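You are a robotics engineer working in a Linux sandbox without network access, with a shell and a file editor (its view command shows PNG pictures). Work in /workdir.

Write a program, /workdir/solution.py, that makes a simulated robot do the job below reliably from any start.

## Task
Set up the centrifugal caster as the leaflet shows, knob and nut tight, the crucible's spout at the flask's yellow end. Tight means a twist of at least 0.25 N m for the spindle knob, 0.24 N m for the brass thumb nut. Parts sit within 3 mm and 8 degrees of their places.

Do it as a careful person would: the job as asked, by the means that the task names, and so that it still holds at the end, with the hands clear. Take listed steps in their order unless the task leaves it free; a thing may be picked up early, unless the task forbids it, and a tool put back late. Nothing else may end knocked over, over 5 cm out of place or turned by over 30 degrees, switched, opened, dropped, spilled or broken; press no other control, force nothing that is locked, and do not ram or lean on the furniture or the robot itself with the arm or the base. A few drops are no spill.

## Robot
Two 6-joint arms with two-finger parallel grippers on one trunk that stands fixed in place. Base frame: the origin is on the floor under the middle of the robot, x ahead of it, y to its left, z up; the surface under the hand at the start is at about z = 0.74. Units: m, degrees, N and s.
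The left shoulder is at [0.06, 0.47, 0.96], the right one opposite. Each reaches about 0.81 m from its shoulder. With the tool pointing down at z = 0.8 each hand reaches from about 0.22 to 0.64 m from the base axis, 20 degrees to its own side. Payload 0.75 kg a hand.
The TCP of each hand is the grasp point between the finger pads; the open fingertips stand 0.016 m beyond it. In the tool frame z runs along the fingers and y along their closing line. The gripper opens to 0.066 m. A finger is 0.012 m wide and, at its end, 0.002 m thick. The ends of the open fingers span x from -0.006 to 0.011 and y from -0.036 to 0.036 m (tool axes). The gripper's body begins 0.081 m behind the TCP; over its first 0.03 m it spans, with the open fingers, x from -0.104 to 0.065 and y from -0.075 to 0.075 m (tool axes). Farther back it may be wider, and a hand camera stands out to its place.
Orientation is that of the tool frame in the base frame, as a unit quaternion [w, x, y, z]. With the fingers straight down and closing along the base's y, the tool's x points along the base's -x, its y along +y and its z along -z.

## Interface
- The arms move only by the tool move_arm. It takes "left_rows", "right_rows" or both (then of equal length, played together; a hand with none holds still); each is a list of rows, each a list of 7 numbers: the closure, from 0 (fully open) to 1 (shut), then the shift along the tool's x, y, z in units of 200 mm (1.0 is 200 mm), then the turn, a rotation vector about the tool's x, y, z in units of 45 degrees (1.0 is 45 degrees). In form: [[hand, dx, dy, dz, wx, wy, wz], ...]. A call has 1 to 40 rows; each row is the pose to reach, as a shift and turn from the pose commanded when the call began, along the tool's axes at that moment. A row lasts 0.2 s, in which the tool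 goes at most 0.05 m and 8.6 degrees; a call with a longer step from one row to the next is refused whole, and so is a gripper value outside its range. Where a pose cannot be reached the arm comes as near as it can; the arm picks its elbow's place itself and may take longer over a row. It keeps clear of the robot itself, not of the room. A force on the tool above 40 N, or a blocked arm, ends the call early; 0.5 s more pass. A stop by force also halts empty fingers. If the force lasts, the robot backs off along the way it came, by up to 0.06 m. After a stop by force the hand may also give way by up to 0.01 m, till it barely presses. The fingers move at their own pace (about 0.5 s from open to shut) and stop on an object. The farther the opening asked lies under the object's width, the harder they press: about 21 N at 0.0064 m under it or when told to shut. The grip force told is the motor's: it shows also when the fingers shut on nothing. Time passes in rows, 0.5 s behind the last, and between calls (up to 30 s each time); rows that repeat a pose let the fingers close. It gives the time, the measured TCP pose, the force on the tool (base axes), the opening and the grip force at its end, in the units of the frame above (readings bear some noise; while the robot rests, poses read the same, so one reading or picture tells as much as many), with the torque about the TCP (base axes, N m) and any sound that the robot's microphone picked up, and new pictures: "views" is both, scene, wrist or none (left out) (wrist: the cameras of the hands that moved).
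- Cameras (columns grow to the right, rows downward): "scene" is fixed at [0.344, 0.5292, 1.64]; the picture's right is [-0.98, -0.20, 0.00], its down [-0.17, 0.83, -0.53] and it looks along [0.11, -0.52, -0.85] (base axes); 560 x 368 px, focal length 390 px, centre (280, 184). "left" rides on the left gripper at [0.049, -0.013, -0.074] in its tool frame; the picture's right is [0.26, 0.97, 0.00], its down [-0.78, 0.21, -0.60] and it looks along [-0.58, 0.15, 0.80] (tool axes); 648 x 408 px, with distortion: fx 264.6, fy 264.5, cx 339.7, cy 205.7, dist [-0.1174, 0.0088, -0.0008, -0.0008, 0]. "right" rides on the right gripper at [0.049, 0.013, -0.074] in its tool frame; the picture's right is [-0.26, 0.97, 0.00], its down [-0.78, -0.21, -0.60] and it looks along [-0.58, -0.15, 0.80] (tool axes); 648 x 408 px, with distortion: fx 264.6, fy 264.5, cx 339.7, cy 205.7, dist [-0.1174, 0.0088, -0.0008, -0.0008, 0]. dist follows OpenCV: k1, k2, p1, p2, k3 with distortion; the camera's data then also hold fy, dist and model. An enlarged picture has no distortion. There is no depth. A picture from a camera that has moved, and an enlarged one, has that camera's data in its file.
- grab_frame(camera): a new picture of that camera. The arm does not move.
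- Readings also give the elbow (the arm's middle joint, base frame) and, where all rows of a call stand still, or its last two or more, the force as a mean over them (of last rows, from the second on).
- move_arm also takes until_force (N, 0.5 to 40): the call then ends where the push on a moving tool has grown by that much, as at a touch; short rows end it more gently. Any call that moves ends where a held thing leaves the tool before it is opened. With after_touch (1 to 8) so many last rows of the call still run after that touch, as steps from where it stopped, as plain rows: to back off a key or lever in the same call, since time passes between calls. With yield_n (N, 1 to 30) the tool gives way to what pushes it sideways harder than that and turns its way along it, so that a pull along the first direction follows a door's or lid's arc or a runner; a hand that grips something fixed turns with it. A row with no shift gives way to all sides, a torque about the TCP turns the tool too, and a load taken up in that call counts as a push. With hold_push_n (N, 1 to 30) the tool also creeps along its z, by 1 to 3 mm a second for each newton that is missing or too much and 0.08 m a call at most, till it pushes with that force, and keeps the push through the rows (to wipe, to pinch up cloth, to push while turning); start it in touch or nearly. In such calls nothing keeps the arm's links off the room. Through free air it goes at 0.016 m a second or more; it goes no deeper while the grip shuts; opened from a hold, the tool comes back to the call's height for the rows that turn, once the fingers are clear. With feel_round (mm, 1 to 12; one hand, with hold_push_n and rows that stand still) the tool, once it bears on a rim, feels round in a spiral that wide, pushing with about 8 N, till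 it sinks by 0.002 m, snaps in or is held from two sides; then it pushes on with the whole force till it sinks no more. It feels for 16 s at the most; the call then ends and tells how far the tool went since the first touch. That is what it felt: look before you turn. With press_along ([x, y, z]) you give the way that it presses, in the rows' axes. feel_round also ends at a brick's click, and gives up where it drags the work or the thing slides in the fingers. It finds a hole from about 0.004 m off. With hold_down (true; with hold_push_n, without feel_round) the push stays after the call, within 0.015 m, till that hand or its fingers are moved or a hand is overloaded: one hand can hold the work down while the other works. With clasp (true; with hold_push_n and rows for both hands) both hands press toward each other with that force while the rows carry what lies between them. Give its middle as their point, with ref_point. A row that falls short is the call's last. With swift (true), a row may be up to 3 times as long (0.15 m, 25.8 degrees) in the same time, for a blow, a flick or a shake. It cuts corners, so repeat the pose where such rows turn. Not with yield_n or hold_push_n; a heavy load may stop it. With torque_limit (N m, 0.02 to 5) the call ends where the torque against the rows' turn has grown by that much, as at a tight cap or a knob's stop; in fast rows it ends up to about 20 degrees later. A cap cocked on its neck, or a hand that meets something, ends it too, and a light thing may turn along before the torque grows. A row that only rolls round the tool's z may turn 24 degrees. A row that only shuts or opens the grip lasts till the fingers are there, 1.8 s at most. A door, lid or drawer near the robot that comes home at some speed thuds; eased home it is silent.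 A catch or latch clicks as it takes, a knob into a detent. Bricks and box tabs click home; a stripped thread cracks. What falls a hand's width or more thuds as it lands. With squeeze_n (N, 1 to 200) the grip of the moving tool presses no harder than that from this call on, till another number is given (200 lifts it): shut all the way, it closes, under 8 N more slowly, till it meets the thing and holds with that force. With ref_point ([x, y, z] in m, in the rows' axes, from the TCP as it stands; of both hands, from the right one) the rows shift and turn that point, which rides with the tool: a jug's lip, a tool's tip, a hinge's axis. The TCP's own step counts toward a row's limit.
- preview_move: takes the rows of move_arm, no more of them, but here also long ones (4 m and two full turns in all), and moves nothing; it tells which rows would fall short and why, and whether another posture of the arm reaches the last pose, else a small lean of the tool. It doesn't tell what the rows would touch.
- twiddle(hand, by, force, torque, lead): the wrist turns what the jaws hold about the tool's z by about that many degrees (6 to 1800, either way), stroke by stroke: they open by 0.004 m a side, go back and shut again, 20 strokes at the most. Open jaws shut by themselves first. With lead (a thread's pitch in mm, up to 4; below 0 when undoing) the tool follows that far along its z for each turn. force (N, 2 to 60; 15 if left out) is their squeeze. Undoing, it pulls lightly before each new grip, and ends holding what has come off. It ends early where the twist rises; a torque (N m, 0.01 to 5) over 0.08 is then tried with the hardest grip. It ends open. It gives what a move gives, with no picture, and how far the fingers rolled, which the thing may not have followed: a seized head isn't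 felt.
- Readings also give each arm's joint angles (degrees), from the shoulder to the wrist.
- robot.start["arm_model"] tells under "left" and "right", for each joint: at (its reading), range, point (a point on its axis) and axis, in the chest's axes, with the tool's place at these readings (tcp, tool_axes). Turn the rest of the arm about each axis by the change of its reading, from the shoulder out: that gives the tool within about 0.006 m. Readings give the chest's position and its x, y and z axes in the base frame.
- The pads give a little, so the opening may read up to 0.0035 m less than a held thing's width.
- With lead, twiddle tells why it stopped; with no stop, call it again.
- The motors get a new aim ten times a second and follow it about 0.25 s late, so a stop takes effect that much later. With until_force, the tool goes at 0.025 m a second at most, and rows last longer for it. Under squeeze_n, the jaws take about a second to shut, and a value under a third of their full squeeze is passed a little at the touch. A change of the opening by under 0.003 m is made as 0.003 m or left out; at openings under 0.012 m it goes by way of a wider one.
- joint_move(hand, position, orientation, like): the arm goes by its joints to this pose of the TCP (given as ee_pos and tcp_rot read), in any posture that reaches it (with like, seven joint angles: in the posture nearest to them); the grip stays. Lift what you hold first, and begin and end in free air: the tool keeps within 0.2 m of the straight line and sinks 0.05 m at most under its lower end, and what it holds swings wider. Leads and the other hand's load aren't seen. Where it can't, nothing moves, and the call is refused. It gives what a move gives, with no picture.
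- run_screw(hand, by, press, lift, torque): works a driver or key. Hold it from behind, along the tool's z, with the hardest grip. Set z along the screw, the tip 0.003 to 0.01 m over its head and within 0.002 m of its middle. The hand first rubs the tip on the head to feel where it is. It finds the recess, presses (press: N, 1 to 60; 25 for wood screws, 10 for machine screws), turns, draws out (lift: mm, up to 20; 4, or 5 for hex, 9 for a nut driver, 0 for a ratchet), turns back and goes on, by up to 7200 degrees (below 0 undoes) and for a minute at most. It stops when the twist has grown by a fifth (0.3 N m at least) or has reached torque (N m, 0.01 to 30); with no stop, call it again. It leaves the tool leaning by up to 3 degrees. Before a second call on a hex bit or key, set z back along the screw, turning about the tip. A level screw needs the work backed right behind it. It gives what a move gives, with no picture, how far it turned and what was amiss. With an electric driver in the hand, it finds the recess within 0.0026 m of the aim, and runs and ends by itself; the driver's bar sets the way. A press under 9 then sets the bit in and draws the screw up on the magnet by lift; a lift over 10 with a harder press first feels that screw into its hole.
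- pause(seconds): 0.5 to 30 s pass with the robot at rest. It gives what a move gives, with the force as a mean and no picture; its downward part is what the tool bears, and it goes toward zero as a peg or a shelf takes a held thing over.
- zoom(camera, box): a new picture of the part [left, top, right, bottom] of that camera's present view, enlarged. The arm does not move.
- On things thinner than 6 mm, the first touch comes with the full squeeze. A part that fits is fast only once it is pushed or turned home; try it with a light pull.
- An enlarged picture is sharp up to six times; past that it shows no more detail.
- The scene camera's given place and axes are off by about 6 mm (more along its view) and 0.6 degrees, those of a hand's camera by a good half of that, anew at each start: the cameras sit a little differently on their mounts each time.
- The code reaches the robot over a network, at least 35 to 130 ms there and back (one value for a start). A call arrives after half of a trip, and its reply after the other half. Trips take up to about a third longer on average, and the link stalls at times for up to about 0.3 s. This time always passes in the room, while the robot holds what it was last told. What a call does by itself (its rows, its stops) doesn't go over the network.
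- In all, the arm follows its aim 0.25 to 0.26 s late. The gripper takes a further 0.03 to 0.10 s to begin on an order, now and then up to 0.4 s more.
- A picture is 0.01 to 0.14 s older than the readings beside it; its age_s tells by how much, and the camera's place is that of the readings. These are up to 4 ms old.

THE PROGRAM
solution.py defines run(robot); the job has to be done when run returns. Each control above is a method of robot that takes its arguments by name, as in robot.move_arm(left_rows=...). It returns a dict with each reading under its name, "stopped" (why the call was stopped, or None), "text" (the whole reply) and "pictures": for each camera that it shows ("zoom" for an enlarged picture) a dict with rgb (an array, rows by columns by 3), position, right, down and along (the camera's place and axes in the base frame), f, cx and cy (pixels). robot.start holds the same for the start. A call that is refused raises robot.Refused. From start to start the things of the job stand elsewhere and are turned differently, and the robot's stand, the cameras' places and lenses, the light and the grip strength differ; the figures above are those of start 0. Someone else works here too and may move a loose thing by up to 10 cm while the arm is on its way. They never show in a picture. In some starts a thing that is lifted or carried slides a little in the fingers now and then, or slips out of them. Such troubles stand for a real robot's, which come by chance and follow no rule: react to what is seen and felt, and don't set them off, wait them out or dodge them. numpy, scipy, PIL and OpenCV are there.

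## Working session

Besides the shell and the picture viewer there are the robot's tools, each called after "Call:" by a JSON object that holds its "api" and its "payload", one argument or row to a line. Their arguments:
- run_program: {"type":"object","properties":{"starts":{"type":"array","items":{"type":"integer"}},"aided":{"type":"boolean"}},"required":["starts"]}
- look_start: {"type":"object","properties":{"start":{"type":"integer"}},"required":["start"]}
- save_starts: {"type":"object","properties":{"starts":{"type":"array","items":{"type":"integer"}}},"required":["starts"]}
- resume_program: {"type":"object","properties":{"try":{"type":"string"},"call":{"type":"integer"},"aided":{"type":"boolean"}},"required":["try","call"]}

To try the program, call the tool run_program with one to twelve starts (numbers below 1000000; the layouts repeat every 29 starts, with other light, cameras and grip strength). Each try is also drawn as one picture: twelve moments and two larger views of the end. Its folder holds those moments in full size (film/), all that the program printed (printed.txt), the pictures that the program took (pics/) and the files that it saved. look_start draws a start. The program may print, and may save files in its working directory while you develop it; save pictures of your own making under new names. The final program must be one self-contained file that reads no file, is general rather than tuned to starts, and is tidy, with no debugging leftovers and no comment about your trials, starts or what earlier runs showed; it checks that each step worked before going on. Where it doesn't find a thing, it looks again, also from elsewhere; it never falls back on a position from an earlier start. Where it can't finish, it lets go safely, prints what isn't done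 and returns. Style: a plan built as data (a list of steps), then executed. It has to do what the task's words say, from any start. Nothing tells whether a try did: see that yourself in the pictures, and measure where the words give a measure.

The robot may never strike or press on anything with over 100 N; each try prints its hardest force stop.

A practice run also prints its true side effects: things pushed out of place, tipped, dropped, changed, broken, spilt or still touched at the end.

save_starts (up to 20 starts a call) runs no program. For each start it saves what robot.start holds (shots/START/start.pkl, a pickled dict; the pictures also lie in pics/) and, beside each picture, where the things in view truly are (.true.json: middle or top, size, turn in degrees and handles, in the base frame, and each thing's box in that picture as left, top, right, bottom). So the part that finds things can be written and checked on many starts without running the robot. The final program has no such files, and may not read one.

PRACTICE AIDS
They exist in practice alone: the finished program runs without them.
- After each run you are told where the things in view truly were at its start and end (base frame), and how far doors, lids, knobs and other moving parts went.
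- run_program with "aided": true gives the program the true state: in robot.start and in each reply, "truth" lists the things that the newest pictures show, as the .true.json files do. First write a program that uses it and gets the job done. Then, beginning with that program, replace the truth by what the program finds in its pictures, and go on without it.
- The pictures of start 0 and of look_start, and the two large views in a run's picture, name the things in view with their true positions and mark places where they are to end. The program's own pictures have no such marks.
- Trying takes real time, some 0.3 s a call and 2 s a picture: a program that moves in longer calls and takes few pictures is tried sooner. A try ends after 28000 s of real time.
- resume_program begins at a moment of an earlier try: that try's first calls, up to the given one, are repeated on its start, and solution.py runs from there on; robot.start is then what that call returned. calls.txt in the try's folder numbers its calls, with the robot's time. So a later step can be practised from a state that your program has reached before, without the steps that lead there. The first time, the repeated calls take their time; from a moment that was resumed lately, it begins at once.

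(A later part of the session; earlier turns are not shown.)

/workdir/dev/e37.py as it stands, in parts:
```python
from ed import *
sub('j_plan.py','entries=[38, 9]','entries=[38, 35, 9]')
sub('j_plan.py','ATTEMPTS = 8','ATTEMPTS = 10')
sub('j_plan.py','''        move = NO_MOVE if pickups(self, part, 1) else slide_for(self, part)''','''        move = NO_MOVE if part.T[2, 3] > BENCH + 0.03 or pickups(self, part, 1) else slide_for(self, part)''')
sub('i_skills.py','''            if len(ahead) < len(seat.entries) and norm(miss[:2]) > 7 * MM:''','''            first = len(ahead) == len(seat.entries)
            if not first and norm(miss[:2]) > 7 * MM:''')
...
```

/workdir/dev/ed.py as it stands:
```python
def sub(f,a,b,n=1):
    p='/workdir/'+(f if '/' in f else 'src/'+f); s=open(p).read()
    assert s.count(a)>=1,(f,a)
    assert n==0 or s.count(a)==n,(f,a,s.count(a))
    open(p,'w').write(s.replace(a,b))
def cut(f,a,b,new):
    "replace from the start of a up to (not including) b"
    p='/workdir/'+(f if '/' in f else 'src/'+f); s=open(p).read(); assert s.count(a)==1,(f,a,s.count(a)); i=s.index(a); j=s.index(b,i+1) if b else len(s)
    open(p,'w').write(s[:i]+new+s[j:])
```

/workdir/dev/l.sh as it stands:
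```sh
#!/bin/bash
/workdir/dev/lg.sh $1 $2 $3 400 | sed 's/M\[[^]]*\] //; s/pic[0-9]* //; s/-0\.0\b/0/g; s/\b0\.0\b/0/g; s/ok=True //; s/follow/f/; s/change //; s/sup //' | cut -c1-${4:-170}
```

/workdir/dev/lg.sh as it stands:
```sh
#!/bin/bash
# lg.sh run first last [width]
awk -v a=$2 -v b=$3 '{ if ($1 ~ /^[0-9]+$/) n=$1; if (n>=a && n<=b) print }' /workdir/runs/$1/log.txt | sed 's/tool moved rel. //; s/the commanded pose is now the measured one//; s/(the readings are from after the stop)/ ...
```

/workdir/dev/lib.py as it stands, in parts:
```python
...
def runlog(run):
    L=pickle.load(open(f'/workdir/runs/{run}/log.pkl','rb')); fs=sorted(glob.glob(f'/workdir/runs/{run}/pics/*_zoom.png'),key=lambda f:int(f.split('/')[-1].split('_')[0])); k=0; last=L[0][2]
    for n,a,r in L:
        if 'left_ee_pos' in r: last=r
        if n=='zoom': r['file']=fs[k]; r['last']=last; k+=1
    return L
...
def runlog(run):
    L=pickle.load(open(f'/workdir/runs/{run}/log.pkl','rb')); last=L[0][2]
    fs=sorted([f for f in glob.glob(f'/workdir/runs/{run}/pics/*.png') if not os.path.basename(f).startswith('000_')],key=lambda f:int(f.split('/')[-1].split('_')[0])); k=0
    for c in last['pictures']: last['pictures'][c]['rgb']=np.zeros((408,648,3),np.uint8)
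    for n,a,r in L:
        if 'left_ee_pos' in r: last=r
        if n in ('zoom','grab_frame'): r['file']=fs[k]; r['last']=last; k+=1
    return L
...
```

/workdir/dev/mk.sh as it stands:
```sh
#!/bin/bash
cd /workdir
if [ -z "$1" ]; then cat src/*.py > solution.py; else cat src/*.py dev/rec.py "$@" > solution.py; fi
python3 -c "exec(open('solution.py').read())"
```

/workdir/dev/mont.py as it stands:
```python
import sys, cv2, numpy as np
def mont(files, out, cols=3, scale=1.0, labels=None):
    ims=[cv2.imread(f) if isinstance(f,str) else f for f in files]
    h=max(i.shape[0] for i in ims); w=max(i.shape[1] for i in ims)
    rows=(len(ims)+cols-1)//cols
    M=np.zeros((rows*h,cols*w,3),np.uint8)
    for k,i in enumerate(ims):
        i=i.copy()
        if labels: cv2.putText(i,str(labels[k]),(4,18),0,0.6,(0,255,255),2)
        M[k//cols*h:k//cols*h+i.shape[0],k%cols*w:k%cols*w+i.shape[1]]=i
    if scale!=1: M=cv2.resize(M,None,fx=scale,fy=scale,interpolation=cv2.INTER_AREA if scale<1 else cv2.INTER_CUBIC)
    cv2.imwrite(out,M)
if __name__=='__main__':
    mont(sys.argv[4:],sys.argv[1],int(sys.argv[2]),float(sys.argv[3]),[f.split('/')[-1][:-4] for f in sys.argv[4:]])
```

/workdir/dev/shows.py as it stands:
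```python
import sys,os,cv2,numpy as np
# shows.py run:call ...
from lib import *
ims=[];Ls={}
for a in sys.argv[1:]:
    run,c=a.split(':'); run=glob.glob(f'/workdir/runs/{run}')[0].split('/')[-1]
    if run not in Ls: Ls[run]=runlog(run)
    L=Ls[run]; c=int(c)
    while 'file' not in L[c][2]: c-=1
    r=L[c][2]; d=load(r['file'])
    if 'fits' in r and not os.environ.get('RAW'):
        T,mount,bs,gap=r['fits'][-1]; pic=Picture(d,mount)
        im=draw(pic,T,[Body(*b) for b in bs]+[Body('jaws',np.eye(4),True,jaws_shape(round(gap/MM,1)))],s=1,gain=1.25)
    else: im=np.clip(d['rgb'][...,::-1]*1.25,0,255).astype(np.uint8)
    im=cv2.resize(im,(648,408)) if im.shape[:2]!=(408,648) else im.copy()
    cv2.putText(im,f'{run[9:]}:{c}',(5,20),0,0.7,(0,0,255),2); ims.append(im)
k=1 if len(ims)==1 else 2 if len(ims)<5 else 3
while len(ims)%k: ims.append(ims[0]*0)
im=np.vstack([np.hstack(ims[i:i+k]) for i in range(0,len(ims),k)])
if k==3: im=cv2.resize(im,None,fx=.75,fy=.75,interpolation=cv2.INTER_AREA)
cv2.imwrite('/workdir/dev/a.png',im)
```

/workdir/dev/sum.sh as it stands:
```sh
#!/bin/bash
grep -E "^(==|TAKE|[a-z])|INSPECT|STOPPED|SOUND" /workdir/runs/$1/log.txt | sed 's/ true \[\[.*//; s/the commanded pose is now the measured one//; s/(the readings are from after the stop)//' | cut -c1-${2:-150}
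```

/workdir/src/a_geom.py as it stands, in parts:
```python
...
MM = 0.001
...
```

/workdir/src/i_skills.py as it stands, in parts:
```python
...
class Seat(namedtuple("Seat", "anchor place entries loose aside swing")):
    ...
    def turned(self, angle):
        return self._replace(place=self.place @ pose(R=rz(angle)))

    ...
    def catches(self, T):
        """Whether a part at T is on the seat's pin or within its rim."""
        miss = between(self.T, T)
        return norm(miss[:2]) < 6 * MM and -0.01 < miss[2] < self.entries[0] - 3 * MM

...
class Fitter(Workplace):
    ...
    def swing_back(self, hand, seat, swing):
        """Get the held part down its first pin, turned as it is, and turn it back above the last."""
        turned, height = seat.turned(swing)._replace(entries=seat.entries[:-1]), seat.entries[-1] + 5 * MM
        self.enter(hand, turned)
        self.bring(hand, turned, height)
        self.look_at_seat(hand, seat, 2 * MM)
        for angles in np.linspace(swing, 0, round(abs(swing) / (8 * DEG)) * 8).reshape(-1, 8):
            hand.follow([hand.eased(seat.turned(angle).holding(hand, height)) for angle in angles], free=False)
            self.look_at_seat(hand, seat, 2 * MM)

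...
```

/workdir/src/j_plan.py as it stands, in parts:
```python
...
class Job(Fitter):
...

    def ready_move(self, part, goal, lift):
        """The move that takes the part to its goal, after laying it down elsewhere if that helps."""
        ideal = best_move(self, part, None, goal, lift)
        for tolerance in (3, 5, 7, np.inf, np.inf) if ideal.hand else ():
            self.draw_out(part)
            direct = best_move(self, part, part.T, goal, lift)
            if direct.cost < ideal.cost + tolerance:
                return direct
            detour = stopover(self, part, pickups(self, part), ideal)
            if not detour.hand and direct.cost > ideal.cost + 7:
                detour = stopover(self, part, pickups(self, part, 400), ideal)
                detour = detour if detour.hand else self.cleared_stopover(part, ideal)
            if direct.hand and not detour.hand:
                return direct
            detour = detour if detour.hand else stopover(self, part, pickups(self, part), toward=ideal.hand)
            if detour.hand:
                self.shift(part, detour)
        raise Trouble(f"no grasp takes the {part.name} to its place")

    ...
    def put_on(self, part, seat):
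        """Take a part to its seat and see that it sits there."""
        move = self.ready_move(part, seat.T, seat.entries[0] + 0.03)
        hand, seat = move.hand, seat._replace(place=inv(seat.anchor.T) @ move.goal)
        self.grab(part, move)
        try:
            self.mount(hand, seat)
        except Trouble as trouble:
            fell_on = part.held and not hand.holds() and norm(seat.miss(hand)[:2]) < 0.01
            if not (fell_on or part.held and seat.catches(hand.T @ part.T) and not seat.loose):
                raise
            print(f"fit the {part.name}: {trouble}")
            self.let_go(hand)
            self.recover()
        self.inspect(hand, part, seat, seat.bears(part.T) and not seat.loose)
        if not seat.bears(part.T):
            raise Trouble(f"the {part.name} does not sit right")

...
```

Call:
{"api": "resume_program", "payload": {
  "try": "035_start97",
  "call": 156,
  "aided": true
}}

```text
start 97: the program ran to its end; ended at 986 s after 347 calls; force stops 8, the hardest at 40 N; side effects: none; picture: runs/036_start97/film.png
truly, at the start (base frame, m): caster arm middle [0.506, -0.059, 0.773], turned 172.0 degrees; spindle collar middle [0.41, 0.105, 0.745], turned 72.0 degrees; large counterweight middle [0.387, 0.207, 0.746], turned -103.0 degrees; large counterweight middle [0.627, 0.355, 0.746], turned 32.0 degrees; small counterweight middle [0.642, 0.212, 0.746], turned -53.0 degrees; crucible carriage middle [0.669, -0.221, 0.748], turned 143.0 degrees; crucible middle [0.447, -0.27, 0.758], turned 85.0 degrees; flask cradle middle [0.392, -0.181, 0.752], turned 30.0 degrees; plaster flask middle [0.565, -0.224, 0.771], turned -70.0 degrees; spindle knob middle [0.553, 0.2, 0.75], turned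 -77.0 degrees; brass thumb nut middle [0.392, 0.328, 0.747], turned 77.0 degrees
truly, at the end (base frame, m): caster arm middle [0.62, 0.053, 0.835], turned -8.0 degrees; spindle collar middle [0.41, 0.105, 0.745], turned 72.0 degrees; large counterweight middle [0.387, 0.207, 0.746], turned -103.0 degrees; large counterweight middle [0.627, 0.355, 0.746], turned 32.0 degrees; small counterweight middle [0.625, 0.259, 0.746], turned -66.0 degrees; crucible carriage middle [0.669, -0.221, 0.748], turned 143.0 degrees; crucible middle [0.447, -0.27, 0.758], turned 85.0 degrees; flask cradle middle [0.392, -0.181, 0.752], turned 30.0 degrees; plaster flask middle [0.565, -0.224, 0.771], turned -70.0 degrees; spindle knob middle [0.553, 0.2, 0.75], turned -77.0 degrees; brass thumb nut middle [0.392, 0.328, 0.747], turned 77.0 degrees; pink wax ring middle [0.45, -0.415, 0.765], turned 0.0 degrees; green wax ring middle [0.45, -0.465, 0.764], turned 0.0 degrees; pink wax ring middle [0.45, -0.515, 0.765], turned 0.0 degrees; pink wax ring middle [0.5, -0.415, 0.765], turned 0.0 degrees; blue wax ring middle [0.5, -0.465, 0.764], turned 0.0 degrees
[256] fit arm: the arm did not stay where it was laid
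[362] fit arm: the arm does not show on its seat
[454] fit arm: the arm is too heavy to lift from there
[470] fit arm: the arm is too heavy to lift from there
[488] fit arm: the left hand was held up
steps 3/16 calls 503 pics 139 t=986 real 918 cpu 119
```

```bash
cd /workdir && dev/sum.sh 036_start97 && dev/l.sh 036_start97 205 258 | grep -v "base 0\.\| f [0-9][0-9] to" | head -60
```

```text
== RECOVER: call 156 t=263.8
  INSPECT arm miss (-0.2 -0.6 11.5)(-8.5 8.3 66.7) sup 0.85
TAKE arm l cost 4.9 w40 lean 48 cant -0 slant 0 at (596.6 46.4 813.5) to (500.0 250.0 740.0)
fit the arm: the arm did not stay where it was laid
== RECOVER: call 256 t=488.2
  INSPECT arm miss (0.8 -0.1 -0.5)(-0.2 -0.5 77.3) sup 0.80
TAKE arm l cost 12.7 w40 lean 47 cant 8 slant 0 at (597.0 45.4 801.5) to (597.2 46.2 802.0)
   STOPPED move_arm stopped in row 4 (left hand): the held thing left the tool; 
fit the arm: the left arm stopped: stopped in row 4 (left hand): the held thing left the tool; 
== RECOVER: call 351 t=697.7
fit the arm: the arm does not show on its seat
== RECOVER: call 362 t=714.2
  INSPECT arm miss (0.9 0.2 -0.0)(-0.1 -0.2 86.4) sup 0.78
TAKE arm l cost 5.0 w40 lean 44 cant -0 slant 0 at (597.3 45.3 802.0) to (480.0 175.0 740.0)
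fit the arm: the arm is too heavy to lift from there
== RECOVER: call 454 t=912.0
TAKE arm l cost 5.0 w40 lean 44 cant -4 slant 0 at (597.9 44.8 802.1) to (480.0 200.0 740.0)
fit the arm: the arm is too heavy to lift from there
== RECOVER: call 470 t=933.1
TAKE arm l cost 5.0 w40 lean 40 cant -4 slant 0 at (596.8 45.4 802.3) to (480.0 225.0 740.0)
fit the arm: the left hand was held up
== RECOVER: call 488 t=957.6
   STOPPED move_arm stopped in row 4 (left hand): the force on the tool passed its limit at 40 N ; 
fit the arm: the left arm stopped: stopped in row 4 (left hand): the force on the tool passed its limit at 40 N ; 
== RECOVER: call 489 t=959.0
   STOPPED move_arm stopped in row 5 (left hand): the force on the tool passed its limit at 40 N ; 
fit the arm: the left arm stopped: stopped in row 5 (left hand): the force on the tool passed its limit at 40 N ; 
== RECOVER: call 490 t=960.5
   STOPPED move_arm stopped in row 7 (left hand): the force on the tool passed its limit at 40 N ; 
fit the arm: the left arm stopped: stopped in row 7 (left hand): the force on the tool passed its limit at 40 N ; 
== RECOVER: call 491 t=962.4
   STOPPED move_arm stopped in row 5 (left hand): the force on the tool passed its limit at 40 N ; 
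fit the arm: the left arm stopped: stopped in row 5 (left hand): the force on the tool passed its limit at 40 N ; 
== RECOVER: call 492 t=964.0
   STOPPED move_arm stopped in row 4 (left hand): the force on the tool passed its limit at 40 N ; 
fit the arm: the left arm stopped: stopped in row 4 (left hand): the force on the tool passed its limit at 40 N ; 
== RECOVER: call 493 t=965.5
   STOPPED move_arm stopped in row 5 (left hand): the force on the tool passed its limit at 40 N ; 
== RECOVER: call 494 t=967.1
   STOPPED move_arm stopped in row 6 (left hand): the force on the tool passed its limit at 40 N ; 
== RECOVER: call 495 t=968.9
   STOPPED move_arm stopped in row 5 (left hand): the force on the tool passed its limit at 40 N ; 
== RECOVER: call 498 t=972.7
  209 r f 9 to (360.0 -320.0 1020.0) miss (0.5 -0.8 0.7)(-0.2 0 -0.1) F(2.5 1.5 2.1) gap 66.0/0.1
  211 r f 9 to (280.0 -420.0 1060.0) miss (0.5 0.2 1.0)(0.1 -0.1 0.1) F(1.1 0.7 0.3) gap 66.0/0
  212 l f 8 to (220.0 330.0 1020.0) miss (-0.3 0.1 -0.3)(0 0.1 0.1) F(0.2 0.2 -0.8) gap 65.6/0.1
  216 l f 9 to (280.0 420.0 1060.0) miss (-0.2 1.2 -0.1)(0.2 0 0.2) F(0.2 1.1 0.5) gap 65.6/0
  223 r f 9 to (280.0 -420.0 1060.0) miss (0.5 -0.2 -0.4)(0 -0.2 0) F(0.7 0.1 -1.2) gap 66.0/0
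  227 l f 5 to (536.0 94.0 1005.3) miss (-0.2 -0.2 3.4)(-0.3 -0.4 0) F(-2.3 1.8 -1.4) gap 65.6/0.1
  229 l arm ok=False 0.20/500 (0 0 0)(0 0 0)
  230 l arm 0.76/498 (-0.2 0.4 -3.0)(-0.3 -0.4 0)
  231 l f 5 to (535.8 93.9 1033.1) miss (0.4 -0.7 -0.8)(-0.1 0.1 0) F(7.8 -5.6 3.5) gap 65.6/0
  233 l arm ok=False 0.22/500 (0 0 0)(0 0 0)
  234 l arm 0.82/490 (0.2 0.1 -0.6)(-0.1 0 0)
  235 l f 5 to (536.3 93.2 1056.2) miss (0.1 -0.2 1.4)(-0.1 -0.2 0) F(-2.5 2.5 -1.6) gap 65.6/0
  237 l arm ok=False 0.22/500 (0 0 0)(0 0 0)
  238 l arm 0.85/485 (0.1 0.1 -0.4)(-0.1 0 0)
  INSPECT arm miss (-0.2 -0.6 11.5)(-8.5 8.3 66.7) 0.85 true [[0.625, 0.048, 0.843] y-23.0 t11 z[0.778, 0.907]]
TAKE arm l cost 4.9 w40 lean 48 cant -0 slant 0 at (596.6 46.4 813.5) to (500.0 250.0 740.0)
  239 l grip 54 F(-9.9 6.6 -5.0) gap 53.6/0.1
  241 l arm 0.88/447 (0.7 -0.3 0.5)(-0.1 -0.1 -0.1)
  242 l f 4 to (616.2 38.0 851.2) miss (0.2 0.1 3.0)(-0.2 -0.2 0) F(-8.6 8.0 -0.2) gap 53.6/0
  243 l arm 0.90/413 (-0.1 0.1 -0.1)(0 0.1 0)
  244 l f 3 to (616.2 38.0 831.2) miss (-1.8 -0.2 -3.6)(0 0.4 -0.1) F(4.1 -3.0 -0.9) gap 53.6/0.2
  245 l f 1 to (616.2 38.0 831.2) miss (-0.6 -0.4 -2.2)(0 -0.1 -0.2) F(7.3 -6.9 -1.3) gap 53.6/0
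  246 l arm 0.90/331 (0 -0.3 0.3)(0 0 -0.1)
  247 l f 1 to (616.2 38.4 827.2) miss (0.1 -1.0 2.3)(-0.1 -0.2 -0.3) F(3.1 -3.0 -0.6) gap 53.6/0.1
  248 l f 1 to (616.2 38.4 827.2) miss (0.1 0 2.7)(0.2 0 -0.1) F(-7.9 6.3 -0.5) gap 53.6/0
  249 l f 2 to (616.2 38.4 825.9) miss (-1.0 0.3 -4.5)(0.2 0.4 -0.1) F(-3.8 2.4 -1.1) gap 53.6/0
  250 l f 3 to (616.2 38.4 827.4) miss (0.2 -0.4 -2.3)(-0.1 0.2 0) F(-1.0 0 -0.7) gap 53.6/0
  251 l grip 0 F(-8.4 6.7 -0.6) gap 39.8/25.3
  252 l f 3 to (616.1 38.8 847.7) miss (0.1 0 -15.0)(0.2 0.4 0.1) F(7.4 -4.3 -10.5) gap 39.8/24.9
  253 l f 2 to (613.5 39.4 827.6) miss (1.3 -0.8 -2.4)(-0.3 -0.1 0.2) F(2.8 -3.9 -3.5) gap 39.8/25.3
  254 l grip 50 F(5.0 -4.4 -4.1) gap 49.8/0.1
  255 l f 4 to (616.0 38.2 856.9) miss (-0.4 0 -2.0)(0 0.1 0) F(-2.9 2.7 -0.4) gap 49.8/0.2
  256 l arm ok=False 0.37/425 (0 0 0)(0 0 0)
fit the arm: the arm did not stay where it was laid
== RECOVER: call 256 t=488.2
  257 l grip 62 F(0 1.0 -0.2) gap 62.0/0
  258 l grip 66 F(1.5 -1.4 -0.1) gap 66.0/0
```

View /workdir/runs/036_start97/film.png

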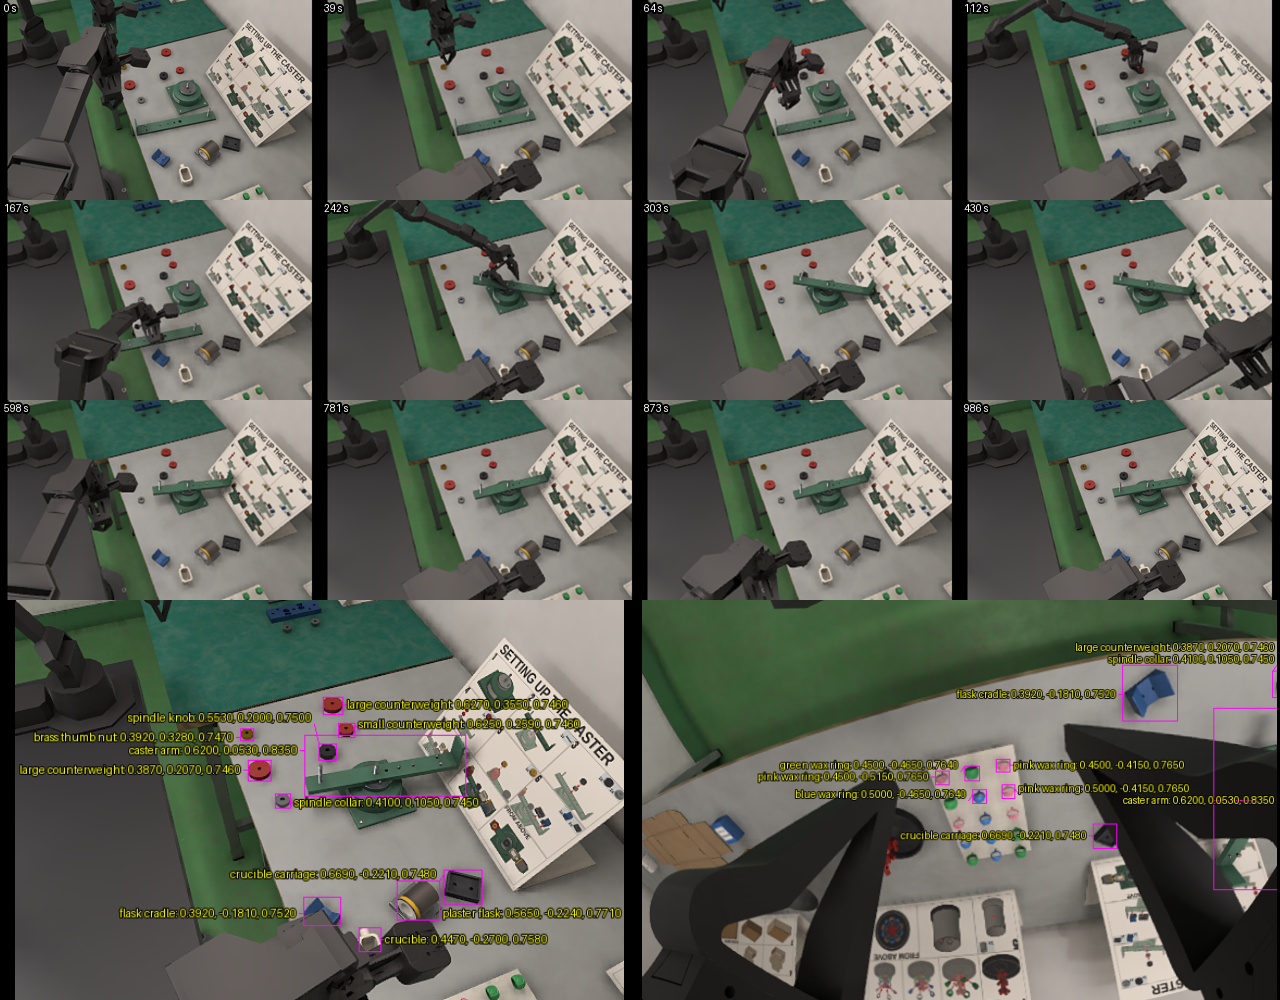

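```bash
cd /workdir && dev/l.sh 036_start97 338 353 190; dev/l.sh 036_start97 483 503 150
```

```text
  338 l f 4 to (614.7 39.4 846.7) miss (0 1.4 -0.1)(0 0.1 0.1) F(-5.5 6.6 0.7) gap 54.0/0.1
  339 l arm 0.92/392 (0.3 0.4 -0.2)(-0.2 0 0)
  340 l f 3 to (614.4 38.8 826.7) miss (-0.4 -1.0 1.2)(-0.1 0.1 -0.3) F(-2.8 3.7 0.8) gap 54.0/0.1
  341 l arm 0.93/388 (0.5 -0.2 -0.1)(-0.1 -0.1 0.1)
  342 l f 3 to (614.0 38.8 822.7) miss (0.3 0.4 -0.7)(0.1 -0.2 0.1) F(0.6 1.7 2.1) gap 53.8/0.1
  343 l grip 0 F(-2.7 3.8 -0.8) gap 40.8/24.6
  344 l f 6 to (615.5 40.2 835.6) miss (0.4 -2.3 3.2)(-0.5 -0.4 0) F(-0.4 -2.1 -5.7) gap 40.2/25.1
  345 l held arm 0.94/407 (0.8 0.8 0.9)(-2.0 -0.2 1.9) at (598.0 44.8 817.7) tilt 3.4 true [[0.622, 0.05, 0.851] y-12.0 t4 z[0.814, 0.888]]
  345 l base 0.68/111 (1.5 1.5 -0.2)(-0.4 0.2 0.4)
  346 l f 8 to (615.2 37.5 835.9) miss (0.9 0.5 -11.4)(-0.2 0.4 0.3) F(6.0 -6.2 -7.5) gap 40.2/25.2
  347 l held arm 0.93/305 (-0.2 0 -0.2)(-0.1 0.6 0) at (598.1 46.5 805.2) tilt 4.8 true [[0.622, 0.048, 0.837] y-19.0 t5 z[0.789, 0.884]]
  347 l base 0.85/163 (-1.1 0.2 1.0)(0.7 -0.2 -0.4)
  348 l f 8 to (613.8 35.5 835.8) miss (2.6 3.0 -10.6)(0.1 0.4 0.7) F(8.4 -7.1 -6.1) gap 41.0/24.8
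  349 l held arm 1.00/208 (1.5 -2.8 -1.9)(-4.3 1.2 -4.5) at (596.0 47.5 805.8) tilt 4.9 true [[0.622, 0.049, 0.837] y-20.0 t5 z[0.79, 0.883]]
  349 l base 0.87/105 (-0.3 -0.3 0.7)(0.2 -0.2 -0.2)
   STOPPED move_arm stopped in row 4 (left hand): the held thing left the tool; 
  350 l f 8 to (614.4 32.4 836.0) miss (3.4 -1.7 1.2)(0.3 -1.5 5.9) F(0 -0.3 0) gap 0/17.1
fit the arm: the left arm stopped: stopped in row 4 (left hand): the held thing left the tool; 
  351 l grip 50 F(0.1 -0.6 -0.1) gap 49.6/0.2
== RECOVER: call 351 t=697.7
  352 l grip 62 F(0.8 -1.9 0.3) gap 61.6/0
  353 l f 7 to (617.3 30.3 896.3) miss (2.1 -1.8 14.4)(-1.1 -1.1 0.1) F(7.2 -6.6 -0.5) gap 61.6/0.1
  483 l f 2 to (617.7 44.2 822.2) miss (0.4 1.0 -1.3)(0.4 0 -0.1) F(9.5 -8.8 -0.3) gap 54.2/0.8
  484 l f 1 to (617.7 44.2 822.2) miss (0.5 1.3 -1.1)(0.2 0 0.2) F(1.6 -0.8 -0.9) gap 54.0/0.1
  485 l grip 0 F(-0.5 0.6 -0.3) gap 40.2/25.4
  486 l f 3 to (618.1 45.2 844.7) miss (0.8 -0.1 -12.4)(0.3 0.3 0.1) F(12.5 -13.4 -7.5) gap 40.0/24.5
  487 l held arm 0.92/402 (0.2 -0.2 -0.5)(0.8 0 -0.5) at (597.6 46.4 812.1) tilt 0.6 true [[0.621, 0.054, 0.845] y-4.0 t1 z[0.81, 0.879]]
  488 l f 3 to (618.7 45.1 879.9) miss (-1.3 0.9 -29.2)(1.0 1.2 0) F(8.7 -8.2 -11.2) gap 40.0/24.8
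fit the arm: the left hand was held up
== RECOVER: call 488 t=957.6
   STOPPED move_arm stopped in row 4 (left hand): the force on the tool passed its limit at 40 N ; 
  489 l f 7 to (616.8 46.6 911.4) miss (0.6 -0.7 -63.6)(1.4 1.8 0.1) F(9.1 -7.5 -2.7) gap 40.0/24.5
fit the arm: the left arm stopped: stopped in row 4 (left hand): the force on the tool passed its limit at 40 N ; 
== RECOVER: call 489 t=959.0
   STOPPED move_arm stopped in row 5 (left hand): the force on the tool passed its limit at 40 N ; 
  490 l f 7 to (616.9 46.4 908.5) miss (0.6 -0.5 -63.1)(1.5 1.5 -0.1) F(9.1 -8.2 -2.2) gap 39.8/24.2
fit the arm: the left arm stopped: stopped in row 5 (left hand): the force on the tool passed its limit at 40 N ; 
== RECOVER: call 490 t=960.5
   STOPPED move_arm stopped in row 7 (left hand): the force on the tool passed its limit at 40 N ; 
  491 l f 7 to (617.0 46.4 905.9) miss (0.6 -0.6 -52.5)(1.6 1.6 -0.3) F(7.8 -6.3 -2.6) gap 39.8/23.9
fit the arm: the left arm stopped: stopped in row 7 (left hand): the force on the tool passed its limit at 40 N ; 
== RECOVER: call 491 t=962.4
   STOPPED move_arm stopped in row 5 (left hand): the force on the tool passed its limit at 40 N ; 
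  492 l f 7 to (616.9 46.4 914.2) miss (0.4 -0.8 -61.8)(2.1 1.8 -0.3) F(7.5 -7.5 -1.8) gap 39.8/24.7
fit the arm: the left arm stopped: stopped in row 5 (left hand): the force on the tool passed its limit at 40 N ; 
== RECOVER: call 492 t=964.0
   STOPPED move_arm stopped in row 4 (left hand): the force on the tool passed its limit at 40 N ; 
  493 l f 7 to (616.6 46.2 913.2) miss (0.5 -0.7 -62.8)(1.9 1.8 -0.3) F(8.6 -8.2 -2.1) gap 39.8/24.7
fit the arm: the left arm stopped: stopped in row 4 (left hand): the force on the tool passed its limit at 40 N ; 
== RECOVER: call 493 t=965.5
   STOPPED move_arm stopped in row 5 (left hand): the force on the tool passed its limit at 40 N ; 
  494 l f 7 to (616.6 46.0 911.1) miss (0.5 -0.8 -60.8)(1.8 1.7 -0.3) F(10.1 -7.7 -4.2) gap 39.8/24.1
== RECOVER: call 494 t=967.1
   STOPPED move_arm stopped in row 6 (left hand): the force on the tool passed its limit at 40 N ; 
  495 l f 7 to (616.5 45.8 911.0) miss (0.6 -0.5 -62.2)(1.6 1.7 -0.3) F(8.1 -7.7 -1.8) gap 39.8/24.4
== RECOVER: call 495 t=968.9
   STOPPED move_arm stopped in row 5 (left hand): the force on the tool passed its limit at 40 N ; 
  496 l f 7 to (616.6 45.8 909.4) miss (0.4 -0.8 -59.6)(1.7 1.6 -0.4) F(8.2 -7.6 -1.6) gap 39.8/23.8
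  497 l f 1 to (617.0 44.9 843.8) miss (2.1 -1.9 8.3)(-0.4 -0.8 -0.3) F(-3.8 3.6 -8.7) gap 39.8/24.5
  498 l grip 50 F(0.1 0.5 -3.6) gap 49.8/0.1
== RECOVER: call 498 t=972.7
  499 l grip 62 F(-2.3 2.9 -2.9) gap 62.0/0.1
  500 l f 7 to (623.1 38.7 930.5) miss (0.9 -0.8 20.3)(-1.0 -1.4 -0.2) F(9.2 -8.5 1.9) gap 62.0/0
  501 JUMP
  502 l f 19 to (280.0 420.0 1060.0) miss (-1.4 0.3 0.6)(-0.1 -0.1 0.1) F(-0.2 -1.5 -0.9) gap 62.0/0
  503 r f 5 to (280.0 -420.0 1060.0) miss (0.3 0.1 1.8)(0.1 -0.2 -0.3) F(1.9 0.2 1.9) gap 66.0/0.1
```

```bash
cd /workdir && cat > dev/e38.py <<'EOF'
from ed import *
sub('i_skills.py','''        turned, height = seat.turned(swing)._replace(entries=seat.entries[:-1]), seat.entries[-1] + 5 * MM
''','''        turned = seat.turned(swing)._replace(entries=seat.entries[:-1])
        height = seat.entries[-1] + (5 if abs(swing) < 2 * seat.swing else 15) * MM
''')
sub('j_plan.py','''    def ready_move(self, part, goal, lift):
        """The move that takes the part to its goal, after laying it down elsewhere if that helps."""
''','''    def ready_move(self, part, seat):
        """The move that takes the part to its seat, after laying it down elsewhere if that helps."""
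        goal, lift = seat.T, seat.entries[0] + 0.03
''')
sub('j_plan.py','''            if direct.cost < ideal.cost + tolerance:''','''            if direct.cost < ideal.cost + tolerance or direct.hand and seat.catches(part.T):''')
sub('j_plan.py','self.ready_move(part, seat.T, seat.entries[0] + 0.03)','self.ready_move(part, seat)')
EOF
cd dev && python3 e38.py && cd .. && dev/mk.sh dev/full.py
```

```text
(no output)
```

Call:
{"api": "resume_program", "payload": {
  "try": "035_start97",
  "call": 156,
  "aided": true
}}

```text
start 97: the program ran to its end; ended at 1672 s after 648 calls; force stops 0; side effects: none; picture: runs/037_start97/film.png
truly, at the start (base frame, m): caster arm middle [0.506, -0.059, 0.773], turned 172.0 degrees; spindle collar middle [0.41, 0.105, 0.745], turned 72.0 degrees; large counterweight middle [0.387, 0.207, 0.746], turned -103.0 degrees; large counterweight middle [0.627, 0.355, 0.746], turned 32.0 degrees; small counterweight middle [0.642, 0.212, 0.746], turned -53.0 degrees; crucible carriage middle [0.669, -0.221, 0.748], turned 143.0 degrees; crucible middle [0.447, -0.27, 0.758], turned 85.0 degrees; flask cradle middle [0.392, -0.181, 0.752], turned 30.0 degrees; plaster flask middle [0.565, -0.224, 0.771], turned -70.0 degrees; spindle knob middle [0.553, 0.2, 0.75], turned -77.0 degrees; brass thumb nut middle [0.392, 0.328, 0.747], turned 77.0 degrees
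truly, at the end (base frame, m): caster arm middle [0.62, 0.06, 0.835], turned 16.0 degrees; spindle collar middle [0.41, 0.105, 0.745], turned 72.0 degrees; large counterweight middle [0.387, 0.207, 0.746], turned -103.0 degrees; large counterweight middle [0.627, 0.355, 0.746], turned 32.0 degrees; small counterweight middle [0.625, 0.259, 0.746], turned -66.0 degrees; crucible carriage middle [0.669, -0.221, 0.748], turned 143.0 degrees; crucible middle [0.447, -0.27, 0.758], turned 85.0 degrees; flask cradle middle [0.392, -0.181, 0.752], turned 30.0 degrees; plaster flask middle [0.565, -0.224, 0.771], turned -70.0 degrees; spindle knob middle [0.553, 0.2, 0.75], turned -77.0 degrees; brass thumb nut middle [0.392, 0.328, 0.747], turned 77.0 degrees; pink wax ring middle [0.45, -0.415, 0.765], turned 0.0 degrees; green wax ring middle [0.45, -0.465, 0.764], turned 0.0 degrees; pink wax ring middle [0.45, -0.515, 0.765], turned 0.0 degrees; pink wax ring middle [0.5, -0.415, 0.765], turned 0.0 degrees; blue wax ring middle [0.5, -0.465, 0.764], turned 0.0 degrees
[284] fit arm: the arm does not show on its seat
[395] fit arm: the arm does not show on its seat
[496] fit arm: the arm does not show on its seat
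[598] fit arm: the arm does not show on its seat
[724] fit arm: the arm does not show on its seat
[802] fit arm: no grasp takes the arm to its place
[802] fit arm: no grasp takes the arm to its place
[802] fit arm: no grasp takes the arm to its place
[802] fit arm: no grasp takes the arm to its place
[802] fit arm: no grasp takes the arm to its place
steps 3/16 calls 804 pics 285 t=1672 real 1519 cpu 223
```

```bash
cd /workdir && dev/sum.sh 037_start97 | head -30; dev/l.sh 037_start97 249 275 190 | grep -v "l base"
```

```text
== RECOVER: call 156 t=263.8
  INSPECT arm miss (-0.1 -0.5 11.3)(-8.4 8.2 66.7) sup 0.83
TAKE arm l cost 16.1 w40 lean 48 cant 4 slant 0 at (596.7 46.3 813.3) to (597.2 46.2 802.0)
   STOPPED move_arm stopped in row 24 (left hand): the held thing left the tool; 
fit the arm: the left arm stopped: stopped in row 24 (left hand): the held thing left the tool; 
== RECOVER: call 276 t=513.2
fit the arm: the arm does not show on its seat
== RECOVER: call 284 t=527.9
  INSPECT arm miss (0.8 0.3 -0.0)(-0.1 -0.1 90.9) sup 0.78
TAKE arm l cost 19.6 w40 lean 48 cant 0 slant 0 at (597.4 45.5 802.0) to (597.2 46.2 802.0)
   STOPPED move_arm stopped in row 5 (left hand): the held thing left the tool; 
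fit the arm: the left arm stopped: stopped in row 5 (left hand): the held thing left the tool; 
== RECOVER: call 384 t=749.7
fit the arm: the arm does not show on its seat
== RECOVER: call 395 t=765.8
  INSPECT arm miss (-0.5 -0.3 0.6)(-0.4 -0.2 70.1) sup 0.85
TAKE arm l cost 12.2 w40 lean 47 cant 8 slant 0 at (596.9 46.7 802.6) to (597.2 46.2 802.0)
   STOPPED move_arm stopped in row 9 (left hand): the held thing left the tool; 
fit the arm: the left arm stopped: stopped in row 9 (left hand): the held thing left the tool; 
== RECOVER: call 488 t=973.8
fit the arm: the arm does not show on its seat
== RECOVER: call 496 t=988.5
  INSPECT arm miss (0.7 0.2 -0.5)(-0.1 -0.3 80.7) sup 0.80
TAKE arm l cost 12.7 w40 lean 47 cant 8 slant 0 at (597.3 45.5 801.5) to (597.2 46.2 802.0)
   STOPPED move_arm stopped in row 11 (left hand): the held thing left the tool; 
fit the arm: the left arm stopped: stopped in row 11 (left hand): the held thing left the tool; 
== RECOVER: call 590 t=1197.3
fit the arm: the arm does not show on its seat
== RECOVER: call 598 t=1212.3
  INSPECT arm miss (0.8 0.3 -0.9)(-0.4 -0.5 76.4) sup 0.86
  249 l f 3 to (616.4 37.2 831.4) miss (-0.2 -1.0 -0.7)(-0.1 0.2 -0.1) F(-5.5 4.8 -1.3) gap 53.6/0
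  250 l grip 0 F(-1.9 1.2 0) gap 40.0/24.8
  251 l f 7 to (615.0 36.6 847.2) miss (-0.2 -0.5 -13.4)(0.4 0.4 -0.1) F(8.4 -8.5 -9.3) gap 40.0/24.9
  252 l held arm 0.90/346 (-0.1 0.1 -1.5)(-0.7 3.5 0.4) at (596.0 46.2 813.9) tilt 8.1 true [[0.623, 0.046, 0.845] y-23.0 t8 z[0.789, 0.901]]
  253 l f 8 to (613.5 34.8 847.2) miss (0.8 1.3 -13.6)(0.4 0.5 0.3) F(4.7 -4.1 -7.9) gap 40.0/24.2
  254 l held arm 0.97/234 (-0.3 -0.2 -0.7)(-0.4 1.8 -0.3) at (597.5 47.6 813.3) tilt 6.5 true [[0.622, 0.046, 0.844] y-30.0 t6 z[0.793, 0.894]]
  255 l f 8 to (611.7 33.0 847.1) miss (-0.5 0.2 -13.1)(0.4 0.4 0.1) F(-3.6 2.2 -9.2) gap 40.0/24.6
  256 l held arm 0.98/265 (-0.1 0 -0.6)(-0.1 1.1 0.1) at (596.3 47.0 813.6) tilt 5.6 true [[0.62, 0.043, 0.844] y-39.0 t5 z[0.796, 0.892]]
  257 l f 8 to (609.8 31.3 847.1) miss (-0.3 0.1 -8.9)(0.3 0.3 0) F(-3.9 4.3 -6.9) gap 40.0/24.7
  258 l held arm 0.96/304 (0.2 0.1 0.4)(0 -0.7 0.3) at (597.1 46.5 816.9) tilt 3.7 true [[0.618, 0.042, 0.848] y-48.0 t3 z[0.805, 0.891]]
  259 l f 8 to (607.2 30.2 847.9) miss (0.3 0.4 -3.7)(0.3 0.1 0) F(-9.4 6.9 -5.2) gap 39.8/24.8
  260 l held arm 0.95/381 (0.2 0 0)(0.2 -0.3 -0.1) at (597.5 46.9 822.2) tilt 2.3 true [[0.616, 0.041, 0.854] y-56.0 t2 z[0.815, 0.892]]
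  261 l f 8 to (604.0 29.2 848.7) miss (1.5 0.4 -0.3)(0.1 0.1 0.3) F(-0.7 2.5 -5.0) gap 40.0/24.6
  262 l held arm 0.94/412 (-0.2 0 -0.5)(-0.3 1.1 0.3) at (598.4 46.9 826.3) tilt 1.3 true [[0.614, 0.039, 0.857] y-64.0 t1 z[0.821, 0.893]]
  263 l f 8 to (601.5 28.6 848.5) miss (1.6 0.5 -1.1)(0.1 0 0.4) F(-8.3 4.0 -5.3) gap 39.8/25.2
  264 l held arm 0.88/386 (0 0 0.1)(-0.3 0.2 0.3) at (598.7 46.5 824.9) tilt 0.5 true [[0.611, 0.039, 0.856] y-72.0 t0 z[0.823, 0.889]]
  265 l f 8 to (599.0 28.4 848.6) miss (1.6 0.1 0)(0 -0.1 0.2) F(-8.1 4.2 -5.4) gap 39.8/25.2
  266 l held arm 0.86/403 (-0.1 0 -0.3)(-0.1 0.7 0) at (599.0 46.8 826.2) tilt 0.7 true [[0.608, 0.038, 0.858] y-81.0 t0 z[0.825, 0.892]]
  267 l f 8 to (595.0 29.0 849.0) miss (1.5 0.5 -1.9)(-0.1 -0.1 0.2) F(5.3 -2.8 -6.8) gap 39.8/24.7
  268 l held arm 0.85/385 (-0.4 0 0.4)(-0.2 0.2 0.1) at (598.7 46.1 824.4) tilt 3.8 true [[0.603, 0.039, 0.857] y-90.0 t4 z[0.817, 0.896]]
  269 l f 4 to (594.7 29.8 840.0) miss (0.8 0.4 -2.9)(0.2 0 0.2) F(8.5 -3.9 -6.9) gap 39.8/24.5
  270 l held arm 0.91/269 (0.3 0 -0.4)(0.1 0.1 -0.1) at (598.0 47.1 814.1) tilt 4.6 true [[0.602, 0.039, 0.847] y-90.0 t5 z[0.806, 0.888]]
  271 l rub 3.5 (-0.1 -0.1 4.2)->(0.6 0 -0.8) tilt 6.9 F(-13.4 7.4 -3.9) gap 39.8/24.5
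  272 l held arm 0.94/278 (-0.3 0.1 -0.9)(-0.2 2.1 0.5) at (597.8 46.6 811.8) tilt 7.0 true [[0.602, 0.039, 0.843] y-90.0 t6 z[0.804, 0.881]]
  273 l f 3 to (594.4 29.8 840.1) miss (1.1 0.3 0.3)(0 -0.3 0.2) F(9.6 -4.5 -6.1) gap 39.8/24.6
  274 l held arm 0.95/265 (0.1 0 -0.1)(-0.1 0 0.1) at (598.6 46.8 817.3) tilt 6.3 true [[0.603, 0.04, 0.849] y-89.0 t5 z[0.806, 0.892]]
   STOPPED move_arm stopped in row 24 (left hand): the held thing left the tool; 
fit the arm: the left arm stopped: stopped in row 24 (left hand): the held thing left the tool; 
```

```bash
cd /workdir && python3 dev/shows.py 037_start97:252 037_start97:274 && cd dev && python3 - <<'EOF'
from lib import *
L=runlog('037_start97')
for c in range(269,278):
    n,a,r=L[c-156]
    print(c,n,r.get('left_joint angles'),r.get('left_finger_gap'),r.get('left_wrist_force'),[ (t['centre'],t['yaw'],t['tilt']) for t in r.get('truth',[]) if t['name']=='caster arm'])
n,a,r=L[275-156]; rows=np.array(a['left_rows']); print((rows[:,1:]*[200,200,200,45,45,45]).round(1)[:28:2]); print(r['text'][:300])
EOF
```

```text
269 move_arm [26.9, 68.9, 0.0, 34.8, 59.1, 57.4, -94.6] 0.0398 [8.5, -3.9, -6.9] [([0.602, 0.039, 0.847], -90.0, 5)]
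270 zoom None None None [([0.602, 0.039, 0.847], -90.0, 5)]
271 move_arm [26.8, 67.9, 0.0, 38.3, 61.8, 55.0, -99.1] 0.0398 [-13.4, 7.4, -3.9] [([0.602, 0.039, 0.842], -90.0, 6)]
272 zoom None None None [([0.602, 0.039, 0.843], -90.0, 6)]
273 move_arm [26.4, 68.5, 0.0, 36.8, 63.4, 56.6, -98.1] 0.0398 [9.6, -4.5, -6.1] [([0.603, 0.04, 0.849], -89.0, 5)]
274 zoom None None None [([0.603, 0.04, 0.849], -89.0, 5)]
275 move_arm [26.6, 67.6, 0.0, 40.8, 70.9, 53.8, -108.2] 0.0032 [-4.2, 1.5, -1.1] [([0.621, 0.055, 0.835], 0.0, 0)]
276 move_arm [26.6, 67.6, 0.0, 40.8, 70.9, 53.8, -108.3] 0.0504 [4.4, -1.1, -0.6] [([0.621, 0.055, 0.835], 1.0, 0)]
277 move_arm [26.6, 67.6, 0.0, 40.8, 70.9, 53.8, -108.2] 0.0624 [-6.0, 2.0, 1.3] [([0.621, 0.055, 0.835], 1.0, 0)]
[[ 2.2 -0.3  1.1 -0.2 -0.1  0.5]
 [ 7.  -0.4  3.1 -0.8 -0.2  0.4]
 [10.2 -5.9  5.9 -0.2 -1.3  1. ]
 [12.2 -7.6  7.2 -0.3 -1.8  2.8]
 [14.8 -1.3  5.2 -1.3  0.5  0. ]
 [15.  -2.9  5.  -0.7  0.8  2.5]
 [11.9 -5.7  7.8 -1.1 -2.4  1.5]
 [11.9 -4.7  7.9 -1.4 -2.5  0.5]
 [15.2 -4.6  4.5 -0.1  1.2  3. ]
 [15.1 -3.7  4.4 -0.3  1.2  0.2]
 [12.2 -3.8  8.  -1.8 -2.5  1.8]
 [12.3 -3.4  8.  -1.8 -2.5  2.2]
 [14.7 -5.2  4.6  0.   1.   0.1]
 [14.6 -7.1  4.8  0.5  0.8  2.9]]
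time: 512.0
left_ee_pos: [0.6002, 0.0296, 0.8372]
left_tcp_rot: [0.432, 0.64, 0.555, -0.308]
left_wrist_force: [-4.2, 1.5, -1.1]
left_ft_torque: [-0.09, 0.03, -0.04]
left_finger_gap: 0.0032
left_gripper_force: 25.3
left_joint angles: [26.6, 67.6, 0.0, 40.8, 70.9, 53.8, -108.2]
left_elbow: [0.3282, 0
```

View /workdir/dev/a.png

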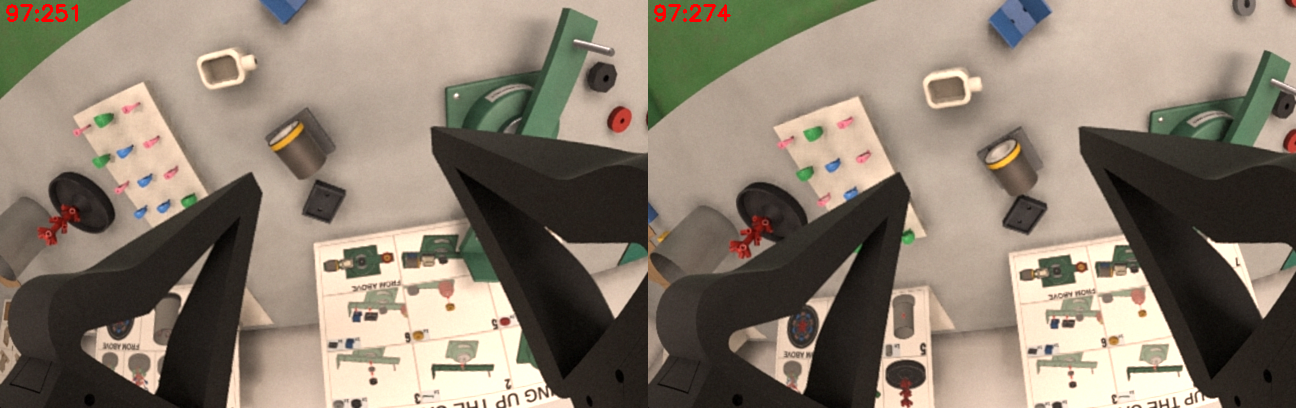

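```bash
cd /workdir && sed -i "s/^MAXTROUBLE=16; RESUME=.*/MAXTROUBLE=14; RESUME=None; LAST=99/" dev/full.py && dev/mk.sh dev/full.py && cp -r src bak/src_09
```

```text
(no output)
```

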